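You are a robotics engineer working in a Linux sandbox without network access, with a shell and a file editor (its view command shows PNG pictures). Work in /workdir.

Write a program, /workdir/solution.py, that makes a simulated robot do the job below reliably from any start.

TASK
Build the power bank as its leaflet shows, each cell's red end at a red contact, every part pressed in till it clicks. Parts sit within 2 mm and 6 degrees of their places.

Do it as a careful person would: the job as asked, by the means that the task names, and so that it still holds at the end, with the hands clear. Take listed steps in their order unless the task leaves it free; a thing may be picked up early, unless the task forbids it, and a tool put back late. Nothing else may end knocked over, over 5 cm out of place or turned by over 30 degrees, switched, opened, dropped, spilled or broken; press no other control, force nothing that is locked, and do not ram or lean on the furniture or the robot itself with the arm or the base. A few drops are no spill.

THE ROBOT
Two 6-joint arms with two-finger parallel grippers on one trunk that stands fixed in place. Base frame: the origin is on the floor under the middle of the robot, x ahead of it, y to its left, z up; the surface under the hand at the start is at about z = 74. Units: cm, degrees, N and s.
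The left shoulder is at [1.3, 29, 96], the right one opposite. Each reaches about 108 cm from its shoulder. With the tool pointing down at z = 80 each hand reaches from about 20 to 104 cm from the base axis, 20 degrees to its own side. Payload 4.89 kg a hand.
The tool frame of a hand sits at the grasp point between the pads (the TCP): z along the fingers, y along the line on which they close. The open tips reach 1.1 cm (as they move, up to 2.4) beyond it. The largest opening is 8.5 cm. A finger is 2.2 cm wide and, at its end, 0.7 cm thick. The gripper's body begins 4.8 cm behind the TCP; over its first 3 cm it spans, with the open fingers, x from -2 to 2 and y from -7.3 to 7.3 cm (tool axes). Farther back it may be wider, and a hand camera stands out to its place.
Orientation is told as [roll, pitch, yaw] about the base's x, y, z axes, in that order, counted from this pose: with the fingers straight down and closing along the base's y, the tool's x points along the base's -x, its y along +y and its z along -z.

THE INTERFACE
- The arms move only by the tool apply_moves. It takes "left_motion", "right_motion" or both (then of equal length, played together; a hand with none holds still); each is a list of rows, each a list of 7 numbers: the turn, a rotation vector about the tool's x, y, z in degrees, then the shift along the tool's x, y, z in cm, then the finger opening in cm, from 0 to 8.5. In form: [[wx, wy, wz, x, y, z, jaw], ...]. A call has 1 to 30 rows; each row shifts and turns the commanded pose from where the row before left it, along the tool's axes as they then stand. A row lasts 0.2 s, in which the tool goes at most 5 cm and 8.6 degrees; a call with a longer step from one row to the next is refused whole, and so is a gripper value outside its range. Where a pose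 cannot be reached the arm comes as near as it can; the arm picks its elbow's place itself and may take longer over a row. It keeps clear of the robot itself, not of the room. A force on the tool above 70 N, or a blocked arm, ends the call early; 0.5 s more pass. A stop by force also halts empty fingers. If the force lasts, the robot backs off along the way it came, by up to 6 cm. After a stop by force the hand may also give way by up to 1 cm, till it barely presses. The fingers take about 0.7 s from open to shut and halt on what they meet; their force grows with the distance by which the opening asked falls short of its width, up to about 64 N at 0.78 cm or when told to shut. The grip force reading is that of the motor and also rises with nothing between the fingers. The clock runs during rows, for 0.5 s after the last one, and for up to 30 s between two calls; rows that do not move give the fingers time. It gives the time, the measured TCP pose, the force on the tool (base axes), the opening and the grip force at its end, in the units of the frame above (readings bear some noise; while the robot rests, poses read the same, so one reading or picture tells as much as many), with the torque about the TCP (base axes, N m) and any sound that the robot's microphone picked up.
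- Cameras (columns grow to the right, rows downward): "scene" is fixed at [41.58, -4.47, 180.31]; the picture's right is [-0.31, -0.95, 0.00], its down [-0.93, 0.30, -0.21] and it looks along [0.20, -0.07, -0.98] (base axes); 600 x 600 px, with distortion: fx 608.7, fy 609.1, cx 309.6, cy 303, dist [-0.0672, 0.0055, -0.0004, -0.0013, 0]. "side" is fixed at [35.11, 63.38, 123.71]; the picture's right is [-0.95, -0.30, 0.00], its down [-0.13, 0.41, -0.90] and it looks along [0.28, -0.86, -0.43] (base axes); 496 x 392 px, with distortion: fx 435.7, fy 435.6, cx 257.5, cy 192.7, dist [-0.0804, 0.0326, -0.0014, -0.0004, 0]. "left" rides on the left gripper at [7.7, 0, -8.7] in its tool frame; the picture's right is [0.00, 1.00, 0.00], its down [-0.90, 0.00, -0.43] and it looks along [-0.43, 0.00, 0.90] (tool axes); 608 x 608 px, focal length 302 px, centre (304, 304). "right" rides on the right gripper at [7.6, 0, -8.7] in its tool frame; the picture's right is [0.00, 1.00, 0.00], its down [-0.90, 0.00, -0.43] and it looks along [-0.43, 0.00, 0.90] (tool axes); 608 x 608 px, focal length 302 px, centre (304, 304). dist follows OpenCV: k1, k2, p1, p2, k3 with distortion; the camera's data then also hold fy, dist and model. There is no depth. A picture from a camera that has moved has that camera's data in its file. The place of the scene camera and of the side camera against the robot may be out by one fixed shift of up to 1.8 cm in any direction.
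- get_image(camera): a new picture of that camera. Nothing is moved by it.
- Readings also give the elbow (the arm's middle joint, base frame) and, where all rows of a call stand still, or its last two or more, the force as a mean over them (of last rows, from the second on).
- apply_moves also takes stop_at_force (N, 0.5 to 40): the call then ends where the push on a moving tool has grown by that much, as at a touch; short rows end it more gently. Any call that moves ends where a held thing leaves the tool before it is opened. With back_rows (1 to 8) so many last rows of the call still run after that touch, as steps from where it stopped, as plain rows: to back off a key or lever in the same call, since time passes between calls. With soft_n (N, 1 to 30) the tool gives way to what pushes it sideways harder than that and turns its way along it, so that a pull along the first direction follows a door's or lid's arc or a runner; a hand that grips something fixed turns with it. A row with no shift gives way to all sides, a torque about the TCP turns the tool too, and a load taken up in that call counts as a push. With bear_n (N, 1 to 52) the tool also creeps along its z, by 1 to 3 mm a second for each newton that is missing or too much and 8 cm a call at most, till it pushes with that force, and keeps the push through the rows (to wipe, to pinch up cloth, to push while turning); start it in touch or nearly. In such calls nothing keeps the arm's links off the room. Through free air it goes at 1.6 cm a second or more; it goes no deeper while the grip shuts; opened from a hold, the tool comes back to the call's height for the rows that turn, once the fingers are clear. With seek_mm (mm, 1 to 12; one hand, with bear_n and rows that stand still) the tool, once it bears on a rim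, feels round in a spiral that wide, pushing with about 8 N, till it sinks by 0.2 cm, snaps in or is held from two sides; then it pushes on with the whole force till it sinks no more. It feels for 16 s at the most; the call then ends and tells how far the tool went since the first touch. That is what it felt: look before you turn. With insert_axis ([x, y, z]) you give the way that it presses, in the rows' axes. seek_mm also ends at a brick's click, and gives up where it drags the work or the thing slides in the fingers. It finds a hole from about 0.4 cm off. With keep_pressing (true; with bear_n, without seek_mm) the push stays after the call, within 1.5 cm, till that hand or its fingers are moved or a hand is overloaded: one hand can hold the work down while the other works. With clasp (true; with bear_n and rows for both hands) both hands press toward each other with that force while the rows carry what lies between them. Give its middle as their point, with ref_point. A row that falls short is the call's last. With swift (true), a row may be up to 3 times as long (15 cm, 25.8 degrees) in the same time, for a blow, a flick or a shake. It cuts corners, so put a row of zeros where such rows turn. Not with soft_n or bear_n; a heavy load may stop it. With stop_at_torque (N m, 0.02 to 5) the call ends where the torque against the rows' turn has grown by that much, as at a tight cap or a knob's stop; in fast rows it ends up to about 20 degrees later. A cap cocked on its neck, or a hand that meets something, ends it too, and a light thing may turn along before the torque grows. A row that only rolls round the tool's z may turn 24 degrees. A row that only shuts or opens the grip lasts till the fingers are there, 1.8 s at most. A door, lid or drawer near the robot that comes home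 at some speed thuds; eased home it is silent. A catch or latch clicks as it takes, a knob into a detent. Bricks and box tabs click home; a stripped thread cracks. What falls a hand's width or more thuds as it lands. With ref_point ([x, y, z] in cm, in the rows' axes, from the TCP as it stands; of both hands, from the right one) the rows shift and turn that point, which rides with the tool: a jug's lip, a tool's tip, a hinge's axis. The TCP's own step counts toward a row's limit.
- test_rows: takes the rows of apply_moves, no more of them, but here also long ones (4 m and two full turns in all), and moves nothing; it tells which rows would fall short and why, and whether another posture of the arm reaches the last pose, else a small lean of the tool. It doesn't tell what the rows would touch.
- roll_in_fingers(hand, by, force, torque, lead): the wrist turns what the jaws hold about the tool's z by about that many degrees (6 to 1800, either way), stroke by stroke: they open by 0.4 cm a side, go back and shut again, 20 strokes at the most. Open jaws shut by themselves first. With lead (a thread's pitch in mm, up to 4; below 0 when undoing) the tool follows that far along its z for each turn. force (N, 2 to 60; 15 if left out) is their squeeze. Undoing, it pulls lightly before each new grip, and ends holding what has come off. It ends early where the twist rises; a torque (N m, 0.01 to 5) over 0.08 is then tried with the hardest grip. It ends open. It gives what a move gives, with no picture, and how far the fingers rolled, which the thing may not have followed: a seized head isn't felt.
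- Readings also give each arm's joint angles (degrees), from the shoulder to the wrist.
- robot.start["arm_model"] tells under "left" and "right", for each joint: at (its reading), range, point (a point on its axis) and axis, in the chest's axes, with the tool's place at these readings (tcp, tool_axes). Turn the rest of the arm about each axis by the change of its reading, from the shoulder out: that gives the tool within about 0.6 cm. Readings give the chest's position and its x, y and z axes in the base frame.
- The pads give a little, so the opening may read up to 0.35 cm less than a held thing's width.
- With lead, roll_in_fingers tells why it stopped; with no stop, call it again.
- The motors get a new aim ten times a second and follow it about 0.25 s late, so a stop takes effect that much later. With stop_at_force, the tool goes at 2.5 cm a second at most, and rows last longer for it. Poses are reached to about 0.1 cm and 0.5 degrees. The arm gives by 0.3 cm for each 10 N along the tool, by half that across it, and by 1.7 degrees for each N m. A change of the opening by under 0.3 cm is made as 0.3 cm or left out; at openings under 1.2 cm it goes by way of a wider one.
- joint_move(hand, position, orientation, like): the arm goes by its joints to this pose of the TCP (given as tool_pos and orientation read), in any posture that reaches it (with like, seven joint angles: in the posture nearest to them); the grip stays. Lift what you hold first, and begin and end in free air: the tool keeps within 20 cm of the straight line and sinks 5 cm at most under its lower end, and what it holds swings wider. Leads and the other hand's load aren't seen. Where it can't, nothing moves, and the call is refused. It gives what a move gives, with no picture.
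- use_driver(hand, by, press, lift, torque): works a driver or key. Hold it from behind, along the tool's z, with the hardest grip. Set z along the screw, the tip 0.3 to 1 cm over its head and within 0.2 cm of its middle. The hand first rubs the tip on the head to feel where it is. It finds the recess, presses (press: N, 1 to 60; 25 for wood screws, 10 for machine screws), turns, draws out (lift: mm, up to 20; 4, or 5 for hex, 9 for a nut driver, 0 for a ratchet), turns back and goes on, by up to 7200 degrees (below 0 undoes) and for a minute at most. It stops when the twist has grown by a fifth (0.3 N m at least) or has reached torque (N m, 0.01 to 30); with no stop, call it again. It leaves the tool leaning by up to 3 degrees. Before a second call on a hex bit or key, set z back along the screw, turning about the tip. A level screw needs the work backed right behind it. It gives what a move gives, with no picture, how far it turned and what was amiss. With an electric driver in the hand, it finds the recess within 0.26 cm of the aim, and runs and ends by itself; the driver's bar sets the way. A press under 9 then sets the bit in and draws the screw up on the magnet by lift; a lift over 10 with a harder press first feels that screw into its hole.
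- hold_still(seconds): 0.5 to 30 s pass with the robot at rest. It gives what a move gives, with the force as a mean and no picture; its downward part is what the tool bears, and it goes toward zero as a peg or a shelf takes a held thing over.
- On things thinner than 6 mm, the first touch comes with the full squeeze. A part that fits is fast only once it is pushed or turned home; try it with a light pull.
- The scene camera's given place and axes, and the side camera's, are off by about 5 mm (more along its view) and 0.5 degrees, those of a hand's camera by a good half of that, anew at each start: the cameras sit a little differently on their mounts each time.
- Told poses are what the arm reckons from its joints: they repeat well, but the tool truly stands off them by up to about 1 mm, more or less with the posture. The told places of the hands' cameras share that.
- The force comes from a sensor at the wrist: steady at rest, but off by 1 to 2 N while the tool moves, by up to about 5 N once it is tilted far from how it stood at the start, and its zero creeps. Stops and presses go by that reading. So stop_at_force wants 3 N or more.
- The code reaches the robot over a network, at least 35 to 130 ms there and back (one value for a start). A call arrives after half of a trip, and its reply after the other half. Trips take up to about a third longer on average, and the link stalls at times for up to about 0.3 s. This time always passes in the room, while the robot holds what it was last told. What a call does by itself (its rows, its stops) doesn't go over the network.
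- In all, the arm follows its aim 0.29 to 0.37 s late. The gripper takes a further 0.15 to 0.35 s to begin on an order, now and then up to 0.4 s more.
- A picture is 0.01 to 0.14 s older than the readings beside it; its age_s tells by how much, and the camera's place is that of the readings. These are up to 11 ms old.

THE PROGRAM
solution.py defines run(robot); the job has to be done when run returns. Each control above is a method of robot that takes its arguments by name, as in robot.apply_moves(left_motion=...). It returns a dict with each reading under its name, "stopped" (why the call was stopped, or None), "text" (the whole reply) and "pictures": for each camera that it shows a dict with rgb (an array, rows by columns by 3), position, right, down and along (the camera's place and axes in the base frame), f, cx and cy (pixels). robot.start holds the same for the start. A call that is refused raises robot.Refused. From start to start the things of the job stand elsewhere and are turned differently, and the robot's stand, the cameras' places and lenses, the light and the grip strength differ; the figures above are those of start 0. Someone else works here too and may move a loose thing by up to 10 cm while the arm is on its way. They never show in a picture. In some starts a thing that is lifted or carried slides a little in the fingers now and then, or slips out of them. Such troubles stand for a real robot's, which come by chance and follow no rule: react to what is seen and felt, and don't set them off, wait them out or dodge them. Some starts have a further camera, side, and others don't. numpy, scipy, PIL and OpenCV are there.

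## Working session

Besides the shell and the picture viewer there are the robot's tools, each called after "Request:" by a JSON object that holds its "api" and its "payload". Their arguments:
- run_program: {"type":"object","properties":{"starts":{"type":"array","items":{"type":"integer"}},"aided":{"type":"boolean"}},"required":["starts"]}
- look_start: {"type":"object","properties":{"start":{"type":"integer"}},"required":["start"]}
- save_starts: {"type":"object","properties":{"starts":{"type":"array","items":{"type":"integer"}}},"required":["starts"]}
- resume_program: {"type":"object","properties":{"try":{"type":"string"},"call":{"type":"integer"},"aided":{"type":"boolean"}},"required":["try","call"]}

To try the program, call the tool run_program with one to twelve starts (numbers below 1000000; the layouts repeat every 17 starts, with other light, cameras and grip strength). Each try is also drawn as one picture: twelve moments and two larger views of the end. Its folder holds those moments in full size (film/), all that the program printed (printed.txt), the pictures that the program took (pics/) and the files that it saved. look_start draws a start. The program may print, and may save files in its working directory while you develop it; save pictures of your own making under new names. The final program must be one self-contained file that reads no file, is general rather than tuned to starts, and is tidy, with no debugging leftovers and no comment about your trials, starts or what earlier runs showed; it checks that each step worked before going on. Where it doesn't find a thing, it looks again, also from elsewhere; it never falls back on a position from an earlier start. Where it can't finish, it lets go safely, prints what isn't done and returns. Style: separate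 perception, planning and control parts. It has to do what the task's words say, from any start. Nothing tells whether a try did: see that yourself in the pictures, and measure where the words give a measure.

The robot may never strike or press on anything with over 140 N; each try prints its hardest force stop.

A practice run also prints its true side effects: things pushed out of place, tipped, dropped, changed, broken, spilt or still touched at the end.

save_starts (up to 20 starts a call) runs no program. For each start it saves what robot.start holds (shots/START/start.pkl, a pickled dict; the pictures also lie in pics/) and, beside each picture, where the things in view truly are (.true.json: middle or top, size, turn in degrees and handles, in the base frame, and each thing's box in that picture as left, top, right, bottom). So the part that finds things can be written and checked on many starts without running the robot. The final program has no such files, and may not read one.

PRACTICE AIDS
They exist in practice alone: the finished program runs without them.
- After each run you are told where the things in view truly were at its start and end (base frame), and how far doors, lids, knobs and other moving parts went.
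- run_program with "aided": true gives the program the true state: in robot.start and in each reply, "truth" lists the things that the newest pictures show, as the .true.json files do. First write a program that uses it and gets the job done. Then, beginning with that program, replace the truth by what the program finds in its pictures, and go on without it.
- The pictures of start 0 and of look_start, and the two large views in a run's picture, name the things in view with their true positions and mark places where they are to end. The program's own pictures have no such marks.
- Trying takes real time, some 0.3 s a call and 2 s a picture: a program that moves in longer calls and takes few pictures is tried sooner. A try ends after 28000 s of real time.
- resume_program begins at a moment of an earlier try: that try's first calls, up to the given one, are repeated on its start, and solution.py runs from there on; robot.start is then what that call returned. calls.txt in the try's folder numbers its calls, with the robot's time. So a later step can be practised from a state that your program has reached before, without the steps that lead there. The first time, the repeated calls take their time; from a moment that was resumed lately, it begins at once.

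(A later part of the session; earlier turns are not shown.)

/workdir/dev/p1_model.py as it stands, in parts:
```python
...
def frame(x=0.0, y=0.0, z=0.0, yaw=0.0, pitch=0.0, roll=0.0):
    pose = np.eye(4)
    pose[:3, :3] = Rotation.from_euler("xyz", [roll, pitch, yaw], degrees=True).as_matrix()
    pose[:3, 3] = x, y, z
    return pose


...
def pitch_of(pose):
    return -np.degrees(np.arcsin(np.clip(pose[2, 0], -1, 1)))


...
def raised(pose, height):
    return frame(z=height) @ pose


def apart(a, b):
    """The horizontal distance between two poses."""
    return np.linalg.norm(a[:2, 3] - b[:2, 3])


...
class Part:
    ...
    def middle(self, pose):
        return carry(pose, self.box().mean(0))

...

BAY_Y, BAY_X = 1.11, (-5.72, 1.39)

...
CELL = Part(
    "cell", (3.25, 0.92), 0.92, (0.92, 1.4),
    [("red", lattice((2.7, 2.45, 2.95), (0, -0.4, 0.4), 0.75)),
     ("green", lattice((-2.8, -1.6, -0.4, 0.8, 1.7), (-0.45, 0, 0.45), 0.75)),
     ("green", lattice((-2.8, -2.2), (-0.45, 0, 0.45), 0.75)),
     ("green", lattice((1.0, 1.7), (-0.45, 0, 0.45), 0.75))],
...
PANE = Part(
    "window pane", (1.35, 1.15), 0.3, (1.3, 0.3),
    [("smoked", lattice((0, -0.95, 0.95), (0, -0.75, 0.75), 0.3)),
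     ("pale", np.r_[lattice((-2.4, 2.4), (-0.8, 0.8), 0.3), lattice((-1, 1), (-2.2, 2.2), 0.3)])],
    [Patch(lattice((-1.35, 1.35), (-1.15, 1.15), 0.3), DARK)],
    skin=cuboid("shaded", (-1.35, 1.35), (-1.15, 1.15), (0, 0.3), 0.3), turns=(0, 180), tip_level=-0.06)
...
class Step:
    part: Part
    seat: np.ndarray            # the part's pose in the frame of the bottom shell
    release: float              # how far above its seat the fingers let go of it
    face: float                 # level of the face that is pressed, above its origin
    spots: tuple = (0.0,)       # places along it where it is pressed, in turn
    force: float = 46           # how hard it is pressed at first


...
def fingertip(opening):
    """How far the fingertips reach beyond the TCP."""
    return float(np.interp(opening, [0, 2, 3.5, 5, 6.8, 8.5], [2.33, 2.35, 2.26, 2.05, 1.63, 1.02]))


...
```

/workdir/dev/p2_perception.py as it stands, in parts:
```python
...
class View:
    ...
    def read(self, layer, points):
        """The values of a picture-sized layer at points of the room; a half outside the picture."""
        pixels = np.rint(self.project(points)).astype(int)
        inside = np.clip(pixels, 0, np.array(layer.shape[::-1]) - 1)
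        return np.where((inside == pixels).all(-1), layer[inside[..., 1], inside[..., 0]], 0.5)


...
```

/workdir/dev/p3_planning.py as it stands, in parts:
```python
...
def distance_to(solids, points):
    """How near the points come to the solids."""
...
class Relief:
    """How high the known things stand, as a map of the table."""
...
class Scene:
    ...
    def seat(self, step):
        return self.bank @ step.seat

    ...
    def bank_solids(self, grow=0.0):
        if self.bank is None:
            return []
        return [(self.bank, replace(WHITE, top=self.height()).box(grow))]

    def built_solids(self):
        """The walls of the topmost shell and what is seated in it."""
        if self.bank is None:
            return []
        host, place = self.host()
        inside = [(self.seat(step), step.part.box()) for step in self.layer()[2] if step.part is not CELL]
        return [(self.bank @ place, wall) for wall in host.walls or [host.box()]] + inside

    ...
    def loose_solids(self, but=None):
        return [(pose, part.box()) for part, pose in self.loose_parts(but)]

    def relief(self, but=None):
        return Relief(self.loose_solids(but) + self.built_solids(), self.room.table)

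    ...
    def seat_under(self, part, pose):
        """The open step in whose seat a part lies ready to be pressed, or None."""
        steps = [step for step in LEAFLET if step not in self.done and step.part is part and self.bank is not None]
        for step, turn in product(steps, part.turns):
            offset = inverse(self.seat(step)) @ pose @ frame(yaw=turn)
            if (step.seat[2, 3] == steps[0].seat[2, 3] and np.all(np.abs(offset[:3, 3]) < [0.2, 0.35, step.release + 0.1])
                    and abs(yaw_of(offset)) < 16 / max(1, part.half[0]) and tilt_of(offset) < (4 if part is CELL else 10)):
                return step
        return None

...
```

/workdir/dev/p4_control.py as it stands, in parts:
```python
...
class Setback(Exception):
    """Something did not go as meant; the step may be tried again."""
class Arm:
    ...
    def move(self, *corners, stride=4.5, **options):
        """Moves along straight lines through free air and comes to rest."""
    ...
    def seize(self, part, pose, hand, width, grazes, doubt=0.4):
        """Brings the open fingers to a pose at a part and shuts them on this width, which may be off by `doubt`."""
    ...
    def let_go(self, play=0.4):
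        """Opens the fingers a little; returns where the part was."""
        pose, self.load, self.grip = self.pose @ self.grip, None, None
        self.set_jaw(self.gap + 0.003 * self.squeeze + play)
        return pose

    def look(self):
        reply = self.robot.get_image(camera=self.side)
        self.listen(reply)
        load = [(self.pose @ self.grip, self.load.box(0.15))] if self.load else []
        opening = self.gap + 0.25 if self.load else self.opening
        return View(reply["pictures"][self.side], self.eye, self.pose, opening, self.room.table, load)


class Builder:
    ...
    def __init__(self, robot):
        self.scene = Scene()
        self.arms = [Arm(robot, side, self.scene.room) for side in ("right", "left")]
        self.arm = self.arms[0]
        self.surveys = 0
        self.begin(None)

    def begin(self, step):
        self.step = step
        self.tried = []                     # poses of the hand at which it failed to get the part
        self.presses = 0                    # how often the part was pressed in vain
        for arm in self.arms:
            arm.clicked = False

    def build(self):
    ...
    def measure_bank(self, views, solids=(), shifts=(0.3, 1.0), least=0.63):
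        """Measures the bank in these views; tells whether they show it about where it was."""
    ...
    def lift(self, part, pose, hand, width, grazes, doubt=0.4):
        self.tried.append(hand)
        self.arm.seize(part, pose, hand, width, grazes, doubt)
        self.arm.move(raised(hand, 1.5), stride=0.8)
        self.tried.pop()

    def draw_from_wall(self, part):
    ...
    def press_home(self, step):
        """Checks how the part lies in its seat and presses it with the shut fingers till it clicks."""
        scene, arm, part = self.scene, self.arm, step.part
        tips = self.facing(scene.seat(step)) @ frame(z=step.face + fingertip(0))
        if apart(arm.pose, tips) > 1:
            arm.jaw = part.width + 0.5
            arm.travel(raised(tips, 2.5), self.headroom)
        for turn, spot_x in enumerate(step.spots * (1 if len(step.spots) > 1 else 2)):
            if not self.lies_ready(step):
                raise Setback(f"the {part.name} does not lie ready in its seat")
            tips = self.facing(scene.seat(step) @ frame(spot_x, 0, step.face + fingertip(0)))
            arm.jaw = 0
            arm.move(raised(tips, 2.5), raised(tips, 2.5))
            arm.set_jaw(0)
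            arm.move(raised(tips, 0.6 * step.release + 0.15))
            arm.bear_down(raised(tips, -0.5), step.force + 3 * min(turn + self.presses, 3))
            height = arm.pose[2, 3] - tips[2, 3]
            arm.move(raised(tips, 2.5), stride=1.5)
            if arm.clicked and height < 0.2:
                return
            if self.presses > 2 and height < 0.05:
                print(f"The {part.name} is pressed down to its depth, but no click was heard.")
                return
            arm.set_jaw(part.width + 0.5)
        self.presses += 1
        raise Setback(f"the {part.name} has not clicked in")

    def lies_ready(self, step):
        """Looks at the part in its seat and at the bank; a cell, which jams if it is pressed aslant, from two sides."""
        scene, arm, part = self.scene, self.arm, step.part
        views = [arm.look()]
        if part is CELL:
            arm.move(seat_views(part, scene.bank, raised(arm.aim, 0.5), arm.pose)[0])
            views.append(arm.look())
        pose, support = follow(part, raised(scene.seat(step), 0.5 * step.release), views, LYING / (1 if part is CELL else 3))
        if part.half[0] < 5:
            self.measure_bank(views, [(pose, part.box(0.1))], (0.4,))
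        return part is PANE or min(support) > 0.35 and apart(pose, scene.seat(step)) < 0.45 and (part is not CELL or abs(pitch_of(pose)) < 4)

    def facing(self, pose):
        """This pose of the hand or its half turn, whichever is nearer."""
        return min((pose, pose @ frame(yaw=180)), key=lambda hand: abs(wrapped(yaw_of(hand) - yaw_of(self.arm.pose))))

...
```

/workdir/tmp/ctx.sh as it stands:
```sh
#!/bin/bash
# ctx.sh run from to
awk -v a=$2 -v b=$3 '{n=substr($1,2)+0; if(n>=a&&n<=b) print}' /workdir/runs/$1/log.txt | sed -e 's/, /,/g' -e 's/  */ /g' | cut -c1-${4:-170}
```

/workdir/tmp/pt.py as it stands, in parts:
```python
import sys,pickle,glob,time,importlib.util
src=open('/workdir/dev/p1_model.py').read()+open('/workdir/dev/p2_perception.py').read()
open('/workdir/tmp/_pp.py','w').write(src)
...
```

```bash
cd /workdir; for s in 0 3 8 14; do echo == $s; grep "=====\|PRINT\|JAM\|FIND\|SEIZE\|ASIDE\|fit cell \[[0-9]*, [0-9]*\] " runs/024_start$s/log.txt | sed -e 's/, /,/g' -e 's/  */ /g' | cut -c1-125 | tail -n +4 | grep -v "SEIZE cell ([5-9].*False\|fit cell \[[0-9,]*\] ([5-9]" | head -34; done
```

```text
== 0
[44] ===== calibrate t=61.9
[63] ===== 0 cell t=88.3
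[73] JAM made
[83] fit cell [81,83] (41.87,-11.33,75.91) y-89.5 p-8.9 r-0.4 [0.72 0.8 ] err [-0.03 -0.03 0.01] 0.5 tilt 10 
[83] PRINT Setback: the cell does not lie ready in its seat
[94] FIND cell [90,92,94] 5s 0.72 [ 41.9 -11.3 75.9] t10 err [-0.02 -0.01 0. ] 0.1 tilt 10
[100] FIND cell [96,98,100] 3s 0.75 [ 41.9 -11.3 75.9] t10 err [-0.01 -0.01 -0.01] 0.3 tilt 10
[101] SEIZE cell (41.89,-10.95,77.93) y-89.7 p-10.0 r0.0 w1.84 grazes False doubt 0.4
[115] fit cell [113,115] (41.48,-11.40,75.83) y-90.7 p-4.0 r-0.2 [0.72 0.78] err [ 0.08 -0.1 -0.07] 0.3 tilt 5 
[125] ===== 1 cell t=168.6
[145] fit cell [143,145] (43.70,-11.34,75.88) y-90.5 p-1.0 r-0.1 [0.75 0.67] err [-0. 0.06 -0.02] 0.5 tilt 1 
[155] ===== 2 cell t=199.6
[173] fit cell [171,173] (41.54,-4.26,75.92) y-90.9 p0.8 r-0.3 [0.73 0.82] err [ 0.04 -0.06 0.02] 0.1 tilt 1 
[183] ===== 3 cell t=231.2
[193] JAM made
[206] fit cell [204,206] (43.76,-4.35,75.95) y-89.8 p-9.9 r-0.2 [0.71 0.74] err [0.06 0.05 0.05] 0.2 tilt 11 
[206] PRINT Setback: the cell does not lie ready in its seat
[217] FIND cell [213,215,217] 5s 0.69 [43.8 -4.3 76. ] t10 err [0.07 0.07 0.08] 0.3 tilt 11
[223] FIND cell [219,221,223] 2s 0.72 [43.8 -4.4 76. ] t10 err [0.07 0.04 0.07] 0.2 tilt 11
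[224] SEIZE cell (44.06,-3.99,77.57) y-180.0 p-0.0 r10.0 w6.41 grazes True doubt 1.2
[232] ASIDE lean 0
[244] FIND cell [240,242,244] 5s 0.25 [ 53.6 -10.6 77. ] t0 err [-0.01 -0.07 0.11] -0.3 tilt 11
[250] FIND cell [246,248,250] 2s 0.29 [ 53.6 -10.5 77. ] t0 err [-0.01 -0.03 0.1 ] -0.2 tilt 11
[265] fit cell [263,265] (46.91,-6.62,75.91) y-12.8 p1.0 r0.2 [0.73 0.66] err [ 0.01 -0.02 0.01] 0.2 tilt 12 
[275] PRINT Giving up: dev stop
[276] PRINT Not fitted: torch module,grey middle shell,cell,cell,cell,cell,control board,fuse,fuse,display,top cover,window p
== 3
[44] ===== calibrate t=61.4
[63] ===== 0 cell t=88.8
[67] fit cell [65,67] (40.18,0.53,74.99) y-88.2 p-0.5 r-0.1 [0.83 0.73] err [-0.02 -0.07 0.09] -0.2 tilt 0 
[67] SEIZE cell (40.18,0.53,77.03) y-88.2 p-0.0 r0.0 w1.84 grazes False doubt 0.4
[73] JAM made
[83] fit cell [81,83] (39.86,-19.39,76.01) y-89.4 p-7.9 r0.1 [0.68 0.79] err [0.06 0.01 0.11] 0.6 tilt 9 
[83] PRINT Setback: the cell does not lie ready in its seat
[94] FIND cell [90,92,94] 5s 0.75 [ 39.9 -19.5 75.9] t9 err [ 0.09 -0.05 0.03] 0.6 tilt 9
[100] FIND cell [96,98,100] 2s 0.75 [ 39.9 -19.4 76. ] t9 err [ 0.09 -0.02 0.06] 0.4 tilt 9
[101] SEIZE cell (39.89,-19.10,78.00) y-89.6 p-9.0 r0.0 w1.84 grazes False doubt 0.4
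[115] fit cell [113,115] (39.78,-19.40,75.95) y-89.8 p-4.2 r0.1 [0.7 0.73] err [-0.02 0. 0.05] 0.2 tilt 4 
[115] PRINT Setback: the cell does not lie ready in its seat
[126] FIND cell [122,124,126] 5s 0.74 [ 39.8 -19.5 75.9] t5 err [-0.03 -0.06 0.03] -0.0 tilt 4
[132] FIND cell [128,130,132] 2s 0.76 [ 39.8 -19.4 76. ] t5 err [-0.01 -0.02 0.06] 0.2 tilt 4
[133] SEIZE cell (39.79,-19.24,78.02) y-89.8 p-5.0 r0.0 w1.84 grazes False doubt 0.4
[148] fit cell [146,148] (39.50,-19.37,75.96) y-89.6 p-4.8 r0.2 [0.72 0.72] err [ 0. -0.07 0.06] 0.4 tilt 5 
[148] PRINT Setback: the cell does not lie ready in its seat
[159] FIND cell [155,157,159] 5s 0.75 [ 39.5 -19.4 75.9] t5 err [ 0.02 -0.1 0.04] 0.5 tilt 5
[165] FIND cell [161,163,165] 2s 0.77 [ 39.5 -19.4 76. ] t5 err [ 0.01 -0.07 0.08] 0.5 tilt 5
[166] SEIZE cell (39.51,-19.19,78.04) y-89.5 p-5.1 r0.0 w1.84 grazes False doubt 0.4
[180] fit cell [178,180] (39.29,-19.33,75.95) y-89.2 p-0.6 r0.0 [0.72 0.74] err [-0.01 -0.03 0.05] -0.2 tilt 1 
[190] ===== 1 cell t=263.9
[208] fit cell [206,208] (41.24,-19.34,76.01) y-90.1 p0.2 r-0.0 [0.71 0.7 ] err [ 0.04 -0.04 0.11] -0.1 tilt 1 
[218] ===== 2 cell t=295.7
[237] fit cell [235,237] (39.11,-12.27,75.98) y-91.0 p-0.1 r0.1 [0.73 0.82] err [0.01 0.03 0.08] 0.0 tilt 2 
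[247] ===== 3 cell t=335.1
[257] JAM made
[274] fit cell [272,274] (41.29,-12.30,75.89) y-90.1 p6.8 r-0.4 [0.74 0.79] err [ 2.29 -0.1 0.69] 0.9 tilt 1 
[274] PRINT Setback: the cell does not lie ready in its seat
[285] FIND cell [281,283,285] 5s 0.74 [ 41.3 -12.3 75.9] t7 err [ 2.3 -0.15 0.73] 0.6 tilt 1
[291] FIND cell [287,289,291] 2s 0.75 [ 41.3 -12.3 75.9] t7 err [ 2.31 -0.12 0.74] 0.6 tilt 1
[292] SEIZE cell (41.33,-10.06,78.40) y-90.0 p-0.0 r0.0 w1.83 grazes True doubt 1.2
[300] ASIDE lean -5
[314] FIND cell [310,312,314] 5s 0.83 [ 53.9 -12.9 75. ] t0 err [12.65 6.39 -0.23] 134.9 tilt 4
== 8
[43] ===== calibrate t=59.7
[62] ===== 0 cell t=87.3
[66] fit cell [64,66] (49.99,9.05,74.92) y2.5 p-0.0 r0.0 [0.83 0.76] err [-0.11 -0.05 0.02] -0.5 tilt 0 
[66] SEIZE cell (49.99,9.05,76.99) y2.5 p-0.0 r0.0 w1.84 grazes False doubt 0.4
[72] JAM made
[83] fit cell [81,83] (43.77,-11.71,75.89) y-90.5 p6.8 r0.1 [0.78 0.81] err [-0.03 0.09 -0.01] -0.5 tilt 7 
[83] PRINT Setback: the cell does not lie ready in its seat
[94] FIND cell [90,92,94] 5s 0.76 [ 43.8 -11.7 75.9] t8 err [-0.03 0.05 -0.02] -0.3 tilt 7
[100] FIND cell [96,98,100] 3s 0.77 [ 43.8 -11.7 75.9] t8 err [-0.03 0.06 -0.02] -0.4 tilt 7
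[101] SEIZE cell (43.77,-12.02,77.93) y-90.4 p7.5 r0.0 w1.84 grazes False doubt 0.4
[115] fit cell [113,115] (43.33,-11.59,75.92) y-90.3 p-0.7 r0.0 [0.77 0.79] err [-0.07 0.11 0.02] -0.3 tilt 1 
[125] ===== 1 cell t=168.2
[145] fit cell [143,145] (45.42,-11.63,75.93) y-90.3 p0.1 r-0.0 [0.77 0.71] err [-0.08 0.07 0.03] -0.3 tilt 3 
[155] ===== 2 cell t=202.7
[179] fit cell [177,179] (43.24,-4.57,75.87) y-90.7 p-2.6 r-0.0 [0.74 0.84] err [-0.06 0.03 -0.03] 0.3 tilt 12 
[189] ===== 3 cell t=245.0
[199] JAM made
[209] fit cell [207,209] (45.55,-4.60,75.87) y-90.0 p-9.8 r-0.0 [0.73 0.8 ] err [-0.05 -0. -0.03] -0.0 tilt 12 
[209] PRINT Setback: the cell does not lie ready in its seat
[220] FIND cell [216,218,220] 5s 0.70 [45.5 -4.6 75.9] t10 err [-0.08 0.01 -0.04] -0.1 tilt 12
[226] FIND cell [222,224,226] 2s 0.72 [45.5 -4.6 75.9] t10 err [-0.05 0.01 -0.03] -0.1 tilt 12
[227] SEIZE cell (45.55,-6.86,78.30) y-90.0 p-0.0 r0.0 w1.82 grazes True doubt 1.2
[234] ASIDE lean 10
[248] FIND cell [244,246,248] 5s 0.83 [ 53.5 -10.4 74.9] t0 err [-0.11 0.02 0.03] -0.5 tilt 11
[254] FIND cell [250,252,254] 3s 0.83 [ 53.5 -10.4 74.9] t0 err [-0.1 0.02 0.01] -0.5 tilt 11
[269] fit cell [267,269] (45.71,-4.57,75.90) y-91.5 p-4.2 r-0.2 [0.75 0.79] err [-0.09 0.03 -0. ] -0.5 tilt 12 
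[269] PRINT Setback: the cell does not lie ready in its seat
[280] FIND cell [276,278,280] 5s 0.71 [45.7 -4.6 75.9] t4 err [-0.09 0.03 -0.04] -0.6 tilt 12
[286] FIND cell [282,284,286] 2s 0.73 [45.7 -4.6 75.9] t4 err [-0.08 0.04 0. ] -0.5 tilt 12
[287] SEIZE cell (45.72,-4.41,77.40) y-2.0 p-0.0 r-4.0 w6.42 grazes False doubt 1.2
[290] ASIDE lean 0
[304] FIND cell [300,302,304] 6s 0.79 [54.6 -9.5 74.9] t0 err [-0.05 -0.03 0.03] 0.2 tilt 11
[310] FIND cell [306,308,310] 2s 0.77 [54.5 -9.5 74.9] t0 err [-0.05 -0.02 0.01] 0.2 tilt 11
[327] fit cell [325,327] (45.59,-4.46,75.93) y-90.6 p-0.2 r-0.1 [0.77 0.8 ] err [-0.11 0.04 0.03] 0.4 tilt 12 
== 14
[45] ===== calibrate t=70.1
[64] ===== 0 cell t=98.8
[74] JAM made
[83] fit cell [81,83] (42.85,-8.02,75.83) y-89.2 p-9.1 r0.0 [0.7 0.8] err [ 0.05 -0.02 -0.07] -0.2 tilt 9 
[83] PRINT Setback: the cell does not lie ready in its seat
[94] FIND cell [90,92,94] 5s 0.73 [42.8 -8. 75.9] t10 err [ 0.02 -0.01 -0.01] -0.4 tilt 9
[100] FIND cell [96,98,100] 2s 0.75 [42.8 -8. 75.9] t9 err [ 0.03 0.02 -0.02] -0.3 tilt 9
[101] SEIZE cell (42.83,-7.64,77.92) y-89.3 p-9.5 r0.0 w1.84 grazes False doubt 0.4
[116] fit cell [114,116] (42.58,-7.94,75.91) y-91.0 p-0.7 r0.1 [0.73 0.75] err [-0.02 0.06 0.01] 0.0 tilt 1 
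[126] ===== 1 cell t=189.7
[144] fit cell [142,144] (44.73,-8.02,75.83) y-90.1 p0.2 r0.2 [0.74 0.66] err [ 0.03 -0.02 -0.07] -0.1 tilt 6 
[153] ===== 2 cell t=224.0
[177] fit cell [175,177] (42.59,-0.89,75.89) y-90.2 p0.5 r0.2 [0.74 0.81] err [-0.01 0.01 -0.01] -0.2 tilt 1 
[186] ===== 3 cell t=267.6
[196] JAM made
[208] fit cell [206,208] (44.55,-0.87,75.86) y-90.7 p4.0 r-0.1 [0.69 0.67] err [-0.05 -0.07 -0.04] 0.3 tilt 122 
[208] PRINT Setback: the cell does not lie ready in its seat
[219] FIND cell [215,217,219] 5s 0.75 [44.6 -0.9 75.9] t5 err [-0.05 -0.07 0. ] 0.2 tilt 122
[225] FIND cell [221,223,225] 2s 0.76 [44.6 -0.8 76. ] t5 err [-0.04 -0.04 0.05] 0.2 tilt 122
[226] SEIZE cell (44.55,-1.02,77.71) y-1.0 p-0.0 r5.0 w6.41 grazes True doubt 1.2
[232] ASIDE lean 0
[246] FIND cell [242,244,246] 5s 0.79 [53.6 -9.5 74.9] t0 err [ 0.03 -0.05 0.05] 0.0 tilt 126
[252] FIND cell [248,250,252] 2s 0.78 [53.6 -9.5 74.9] t0 err [ 0.02 -0.04 0.04] -0.2 tilt 126
[271] fit cell [269,271] (44.42,-0.69,75.93) y-89.2 p-5.6 r0.1 [0.73 0.76] err [0.02 0.01 0.03] -0.2 tilt 124 
[271] PRINT Setback: the cell does not lie ready in its seat
[282] FIND cell [278,280,282] 5s 0.71 [44.4 -0.7 75.9] t6 err [-0.01 -0.01 -0.05] -0.3 tilt 124
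[288] FIND cell [284,286,288] 4s 0.74 [44.4 -0.7 75.9] t5 err [ 0. -0.01 -0.02] -0.2 tilt 124
[289] SEIZE cell (44.40,-0.53,77.37) y-179.0 p-0.0 r5.0 w6.41 grazes False doubt 1.2
[292] ASIDE lean 0
[308] FIND cell [304,306,308] 5s 0.78 [ 54.4 -10.6 74.9] t0 err [ 0. -0.07 0.03] -0.4 tilt 124
[314] FIND cell [310,312,314] 2s 0.78 [ 54.4 -10.6 74.9] t0 err [ 0.01 -0.06 0.03] -0.4 tilt 124
[329] fit cell [327,329] (44.42,-0.72,75.90) y-89.2 p0.4 r-0.0 [0.71 0.64] err [ 0.02 -0.02 -0. ] -0.2 tilt 124 
[331] PRINT dev cap
```

```bash
cd /workdir; tmp/ctx.sh 024_start0 101 125 175; echo; for a in "024_start3 104 115" "024_start3 137 148" "024_start8 257 269" "024_start14 259 271"; do tmp/ctx.sh $a 175 | grep "fit cell\|fit white" | uniq; echo; done; tmp/ctx.sh 024_start0 224 233 175
```

```text
[101] l 15 [41.85,-10.45,80.84] [0.1,-10.0,-89.9] tip 4.54 F [0.3,0.8,1.3] w 2.91 0.0 
[101] SEIZE cell (41.89,-10.95,77.93) y-89.7 p-10.0 r0.0 w1.84 grazes False doubt 0.4
[102] l 3 [41.86,-10.94,77.93] [0.1,-10.0,-89.8] tip 1.63 F [0.7,1.1,0.9] w 2.91 0.1 
[103] l 3 [41.85,-10.94,77.93] [0.0,-10.0,-89.8] tip 1.58 F [0.5,0.9,1.0] w 1.82 19.2 
[104] l 3 [41.83,-10.93,79.43] [0.1,-10.1,-89.8] tip 3.08 F [0.6,0.5,-0.6] w 1.82 19.0 
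[105] l 4 [36.44,-12.93,80.04] [-0.2,-0.2,-90.5] tip 3.69 F [0.3,-0.2,-0.2] w 1.82 18.5 
[106] fit cell [106] (36.45,-12.91,77.98) y-90.3 p-0.2 r-0.2 [0.56] err [ 0.05 -0.01 0.08] -0.3 tilt 1 inhand (-0.03,0.01,-2.06) y0.2 p0.0 r-0.0
[106] fit white bottom shell [106] (42.61,-10.00,74.00) y-90.7 p0.0 r-0.0 [0.85] err [ 0.01 -0.1 0.05] 0.3 tilt 0 
[106] fit white bottom shell [106] (42.61,-10.00,74.00) y-90.7 p0.0 r-0.0 [0.85] err [ 0.01 -0.1 0.05] 0.3 tilt 0 
[107] l 3 [41.45,-11.39,79.88] [-0.2,-0.2,-90.4] tip 3.53 F [0.5,-0.6,-0.7] w 1.82 19.3 
[108] l 2 [41.44,-11.43,78.82] [0.0,0.3,-91.0] tip 2.47 F [-0.8,-0.5,-0.4] w 1.82 19.2 
[109] l 1 [41.47,-11.41,78.55] [-0.1,0.3,-90.9] tip 2.20 F [-0.4,-0.9,-0.1] w 1.82 19.2 
[110] l 1 [41.47,-11.43,78.36] [-0.1,0.3,-91.0] tip 2.01 F [0.2,-0.2,0.6] w 1.82 18.9 
[111] l 3 [41.47,-11.43,78.36] [-0.1,0.3,-91.0] tip 2.03 F [0.0,-0.7,0.4] w 2.3 0.0 
[112] l 4 [41.45,-11.41,80.86] [-0.1,0.3,-91.0] tip 4.53 F [-0.3,0.6,0.3] w 2.3 0.1 
[114] l 3 [36.12,-12.92,81.38] [0.0,0.3,-91.0] tip 5.05 F [1.0,-0.5,-0.2] w 2.3 0.0 
[115] fit cell [113,115] (41.48,-11.40,75.83) y-90.7 p-4.0 r-0.2 [0.72 0.78] err [ 0.08 -0.1 -0.07] 0.3 tilt 5 
[115] fit white bottom shell [113,115] (42.62,-9.99,73.97) y-90.7 p0.0 r0.0 [0.84 0.86] err [ 0.01 -0.09 0.02] 0.3 tilt 0 
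[116] l 3 [41.52,-11.37,80.85] [-0.3,-0.2,-91.0] tip 4.52 F [-0.3,-0.5,0.8] w 0.0 46.9 
[117] l 3 [41.5,-11.37,80.85] [-0.2,-0.2,-90.4] tip 4.52 F [-0.4,-0.7,0.9] w 0.0 47.1 
[118] l 2 [41.55,-11.37,79.21] [-0.2,-0.2,-90.5] tip 2.88 F [-0.2,0.4,1.3] w 0.0 47.5 
[119] l 1 [41.55,-11.41,79.07] [-0.2,-0.3,-90.5] tip 2.74 F [-0.3,0.5,5.9] w 0.0 54.1 
[120] l 1 [41.52,-11.44,78.93] [-0.1,-0.3,-90.5] tip 2.60 F [0.4,-0.1,8.1] w 0.0 53.9 
[121] l 1 [41.46,-11.43,78.61] [0.2,-0.2,-90.5] tip 2.28 F [0.2,-2.8,7.2] w 0.0 54.0 
[122] l 1 [41.46,-11.38,78.43] [0.2,-0.2,-90.5] tip 2.10 F [0.2,-1.6,10.4] w 0.0 54.2 snap 
[123] l 3 [41.51,-11.36,80.91] [0.1,0.0,-90.5] tip 4.58 F [0.5,-0.4,1.3] w 0.0 47.6 
[124] l 3 [41.34,-18.4,80.1] [0.1,0.1,-90.5] tip 3.81 F [0.2,-0.1,0.0] w 3.01 0.1 
[125] fit white bottom shell [125] (42.60,-9.96,73.98) y-90.7 p-0.0 r0.0 [0.85] err [-0.01 -0.06 0.03] 0.3 tilt 0 
[125] fit white bottom shell [125] (42.60,-9.96,73.98) y-90.7 p-0.0 r0.0 [0.85] err [-0.01 -0.06 0.03] 0.3 tilt 0 
[125] fit cell [125] (41.45,-11.31,75.16) y-90.7 p0.0 r0.0 [0.77] err [ 0.05 -0.01 -0.04] 0.3 tilt 1 
[125] ===== 1 cell t=168.6

[106] fit cell [106] (34.44,-21.14,77.90) y-89.4 p0.1 r0.0 [0.57] err [ 0.04 -0.04 0.1 ] 0.6 tilt 1 inhand (-0.02,0.03,-2.03) y0.1 p-0.0 r0.0
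[106] fit white bottom shell [106] (40.90,-18.03,74.04) y-89.6 p-0.0 r-0.0 [0.84] err [-0. -0.03 0.09] 0.4 tilt 0 
[115] fit cell [113,115] (39.78,-19.40,75.95) y-89.8 p-4.2 r0.1 [0.7 0.73] err [-0.02 0. 0.05] 0.2 tilt 4 
[115] fit white bottom shell [113,115] (40.88,-18.02,74.06) y-89.6 p-0.1 r-0.0 [0.79 0.84] err [-0.02 -0.02 0.11] 0.4 tilt 0 

[138] fit cell [138] (34.40,-21.13,77.95) y-89.7 p-0.3 r-0.3 [0.57] err [-0. -0.03 0.05] 0.3 tilt 0 inhand (-0.07,0.01,-2.04) y-0.0 p-0.1 r-0.0
[138] fit white bottom shell [138] (40.63,-17.99,74.06) y-89.5 p-0.0 r-0.0 [0.84] err [ 0.03 -0.09 0.11] 0.5 tilt 0 
[148] fit cell [146,148] (39.50,-19.37,75.96) y-89.6 p-4.8 r0.2 [0.72 0.72] err [ 0. -0.07 0.06] 0.4 tilt 5 
[148] fit white bottom shell [146,148] (40.60,-18.00,74.06) y-89.6 p-0.1 r-0.1 [0.79 0.84] err [ 0. -0.1 0.11] 0.4 tilt 0 

[260] fit cell [260] (50.90,-13.38,77.93) y-91.1 p-0.0 r0.3 [0.6] err [-0.1 0.02 0.03] -0.1 tilt 11 inhand (-0.06,-0.03,-2.10) y0.1 p0.2 r0.0
[260] fit white bottom shell [260] (44.44,-10.30,73.96) y-91.3 p0.0 r0.1 [0.77] err [-0.06 0. 0.01] -0.3 tilt 0 
[269] fit cell [267,269] (45.71,-4.57,75.90) y-91.5 p-4.2 r-0.2 [0.75 0.79] err [-0.09 0.03 -0. ] -0.5 tilt 12 
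[269] fit white bottom shell [267,269] (44.47,-10.27,73.99) y-91.3 p0.0 r0.0 [0.83 0.78] err [-0.03 0.03 0.04] -0.3 tilt 0 

[271] fit cell [269,271] (44.42,-0.69,75.93) y-89.2 p-5.6 r0.1 [0.73 0.76] err [0.02 0.01 0.03] -0.2 tilt 124 
[271] fit white bottom shell [269,271] (43.41,-6.44,74.02) y-89.3 p0.0 r-0.0 [0.83 0.75] err [ 0.01 -0.04 0.07] -0.3 tilt 0 

[224] l 15 [44.03,-3.48,80.54] [10.0,-0.1,-180.0] tip 5.28 F [0.8,0.5,0.7] w 7.84 0.0 
[224] SEIZE cell (44.06,-3.99,77.57) y-180.0 p-0.0 r10.0 w6.41 grazes True doubt 1.2
[225] l 3 [44.05,-3.88,78.02] [10.0,-0.1,-180.0] tip 2.76 F [0.6,0.4,1.6] w 7.84 0.0 
[226] l 1 [44.03,-3.88,77.9] [10.0,-0.1,-179.9] tip 2.64 F [0.8,0.5,1.2] w 7.84 0.0 
[227] l 1 [43.98,-3.97,77.7] [10.0,-0.1,-179.9] tip 2.44 F [0.9,1.5,1.3] w 7.84 0.0 
[228] l 1 [43.99,-3.98,77.61] [10.0,-0.1,-179.9] tip 2.35 F [0.8,0.9,1.3] w 7.84 0.1 
[229] l 1 [44.04,-4.0,77.48] [10.0,-0.1,-179.9] tip 2.22 F [0.9,1.4,1.1] w 7.84 0.0 
[230] l 1 [44.06,-3.99,77.37] [10.0,-0.1,-179.9] tip 2.11 F [0.9,1.1,1.1] w 7.84 0.1 
[231] l 3 [44.05,-3.98,77.49] [9.7,-0.2,-180.0] tip 1.81 F [0.3,1.2,4.5] w 6.59 31.0 
[232] l 4 [44.05,-3.98,79.04] [10.2,-0.3,-179.9] tip 3.35 F [0.6,0.8,-0.5] w 6.56 30.1 
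[232] ASIDE lean 0
[233] l 30 [52.66,-10.14,82.55] [0.6,-0.2,30.2] tip 6.86 F [0.6,0.5,-0.4] w 6.53 26.6 
```

```bash
cd /workdir
python3 - <<'E'
p='/workdir/dev/p4_control.py';s=open(p).read()
s=s.replace('''        self.tried.append(hand)
        self.arm.seize(part, pose, hand, width, grazes, doubt)
        self.arm.move(raised(hand, 1.5), stride=0.8)
        self.tried.pop()
''','''        arm = self.arm
        self.tried.append(hand)
        arm.seize(part, pose, hand, width, grazes, doubt)
        arm.move(raised(hand, 1.5), stride=0.8)
        in_bank = distance_to(self.scene.bank_solids(), [part.middle(pose)]) < 0.3
        if in_bank and not self.measure_bank([arm.look()], least=0.45):
            arm.move(hand, stride=0.5)
            arm.let_go(1.0)
            raise Setback(f"the bank comes up with the {part.name}")
        self.tried.pop()
''')
s=s.replace('''        tips = self.facing(scene.seat(step)) @ frame(z=step.face + fingertip(0))
''','''        tips = self.facing(scene.seat(step)) @ frame(z=step.face + fingertip(0))
        self.presses += 1
''')
s=s.replace('''        self.presses += 1
        raise Setback(f"the {part.name} has not clicked in")''','''        raise Setback(f"the {part.name} has not clicked in")''')
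s=s.replace("step.force + 3 * min(turn + self.presses, 3))","step.force + 4 * min(turn + self.presses - 1, 3 if part is CELL else 2))")
s=s.replace("if self.presses > 2 and height < 0.05:","if self.presses > 3 and height < 0.05:")
s=s.replace("self.presses = 0                    # how often the part was pressed in vain","self.presses = 0                    # odd while the last thing tried with the part was to press it")
s=s.replace('''        return part is PANE or min(support) > 0.35 and apart(pose, scene.seat(step)) < 0.45 and (part is not CELL or abs(pitch_of(pose)) < 4)
''','''        askew = part is CELL and abs(pitch_of(pose)) > CELL_SLANT
        return part is PANE or min(support) > 0.35 and apart(pose, scene.seat(step)) < 0.45 and not askew
''')
open(p,'w').write(s)
p='/workdir/dev/p1_model.py';s=open(p).read()
s=s.replace("BAY_Y, BAY_X = 1.11, (-5.72, 1.39)","BAY_Y, BAY_X = 1.11, (-5.76, 1.35)\nCELL_SLANT = 5.8        # a cell that slants more than this has an end on a wall of its bay")
s=s.replace("force: float = 46 ","force: float = 45 ")
open(p,'w').write(s)
p='/workdir/dev/p3_planning.py';s=open(p).read()
s=s.replace("(4 if part is CELL else 10)","(CELL_SLANT if part is CELL else 10)")
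s=s.replace('''        return Relief(self.loose_solids(but) + self.built_solids(), self.room.table)''','''        built = [(pose, box + [[-0.05, -0.05, 0], [0.05, 0.05, 0.12]]) for pose, box in self.built_solids()]
        return Relief(self.loose_solids(but) + built, self.room.table)''')
open(p,'w').write(s)
E
grep -n "BAY_X" dev/p[1-4]*.py; python3 mk.py dev 99
```

```text
dev/p1_model.py:213:BAY_Y, BAY_X = 1.11, (-5.76, 1.35)
dev/p1_model.py:352:    return [Step(CELL, frame(x, y, level), 1.1, 0.92, force=22) for x in BAY_X[::-1] for y in (-BAY_Y, BAY_Y)]
```

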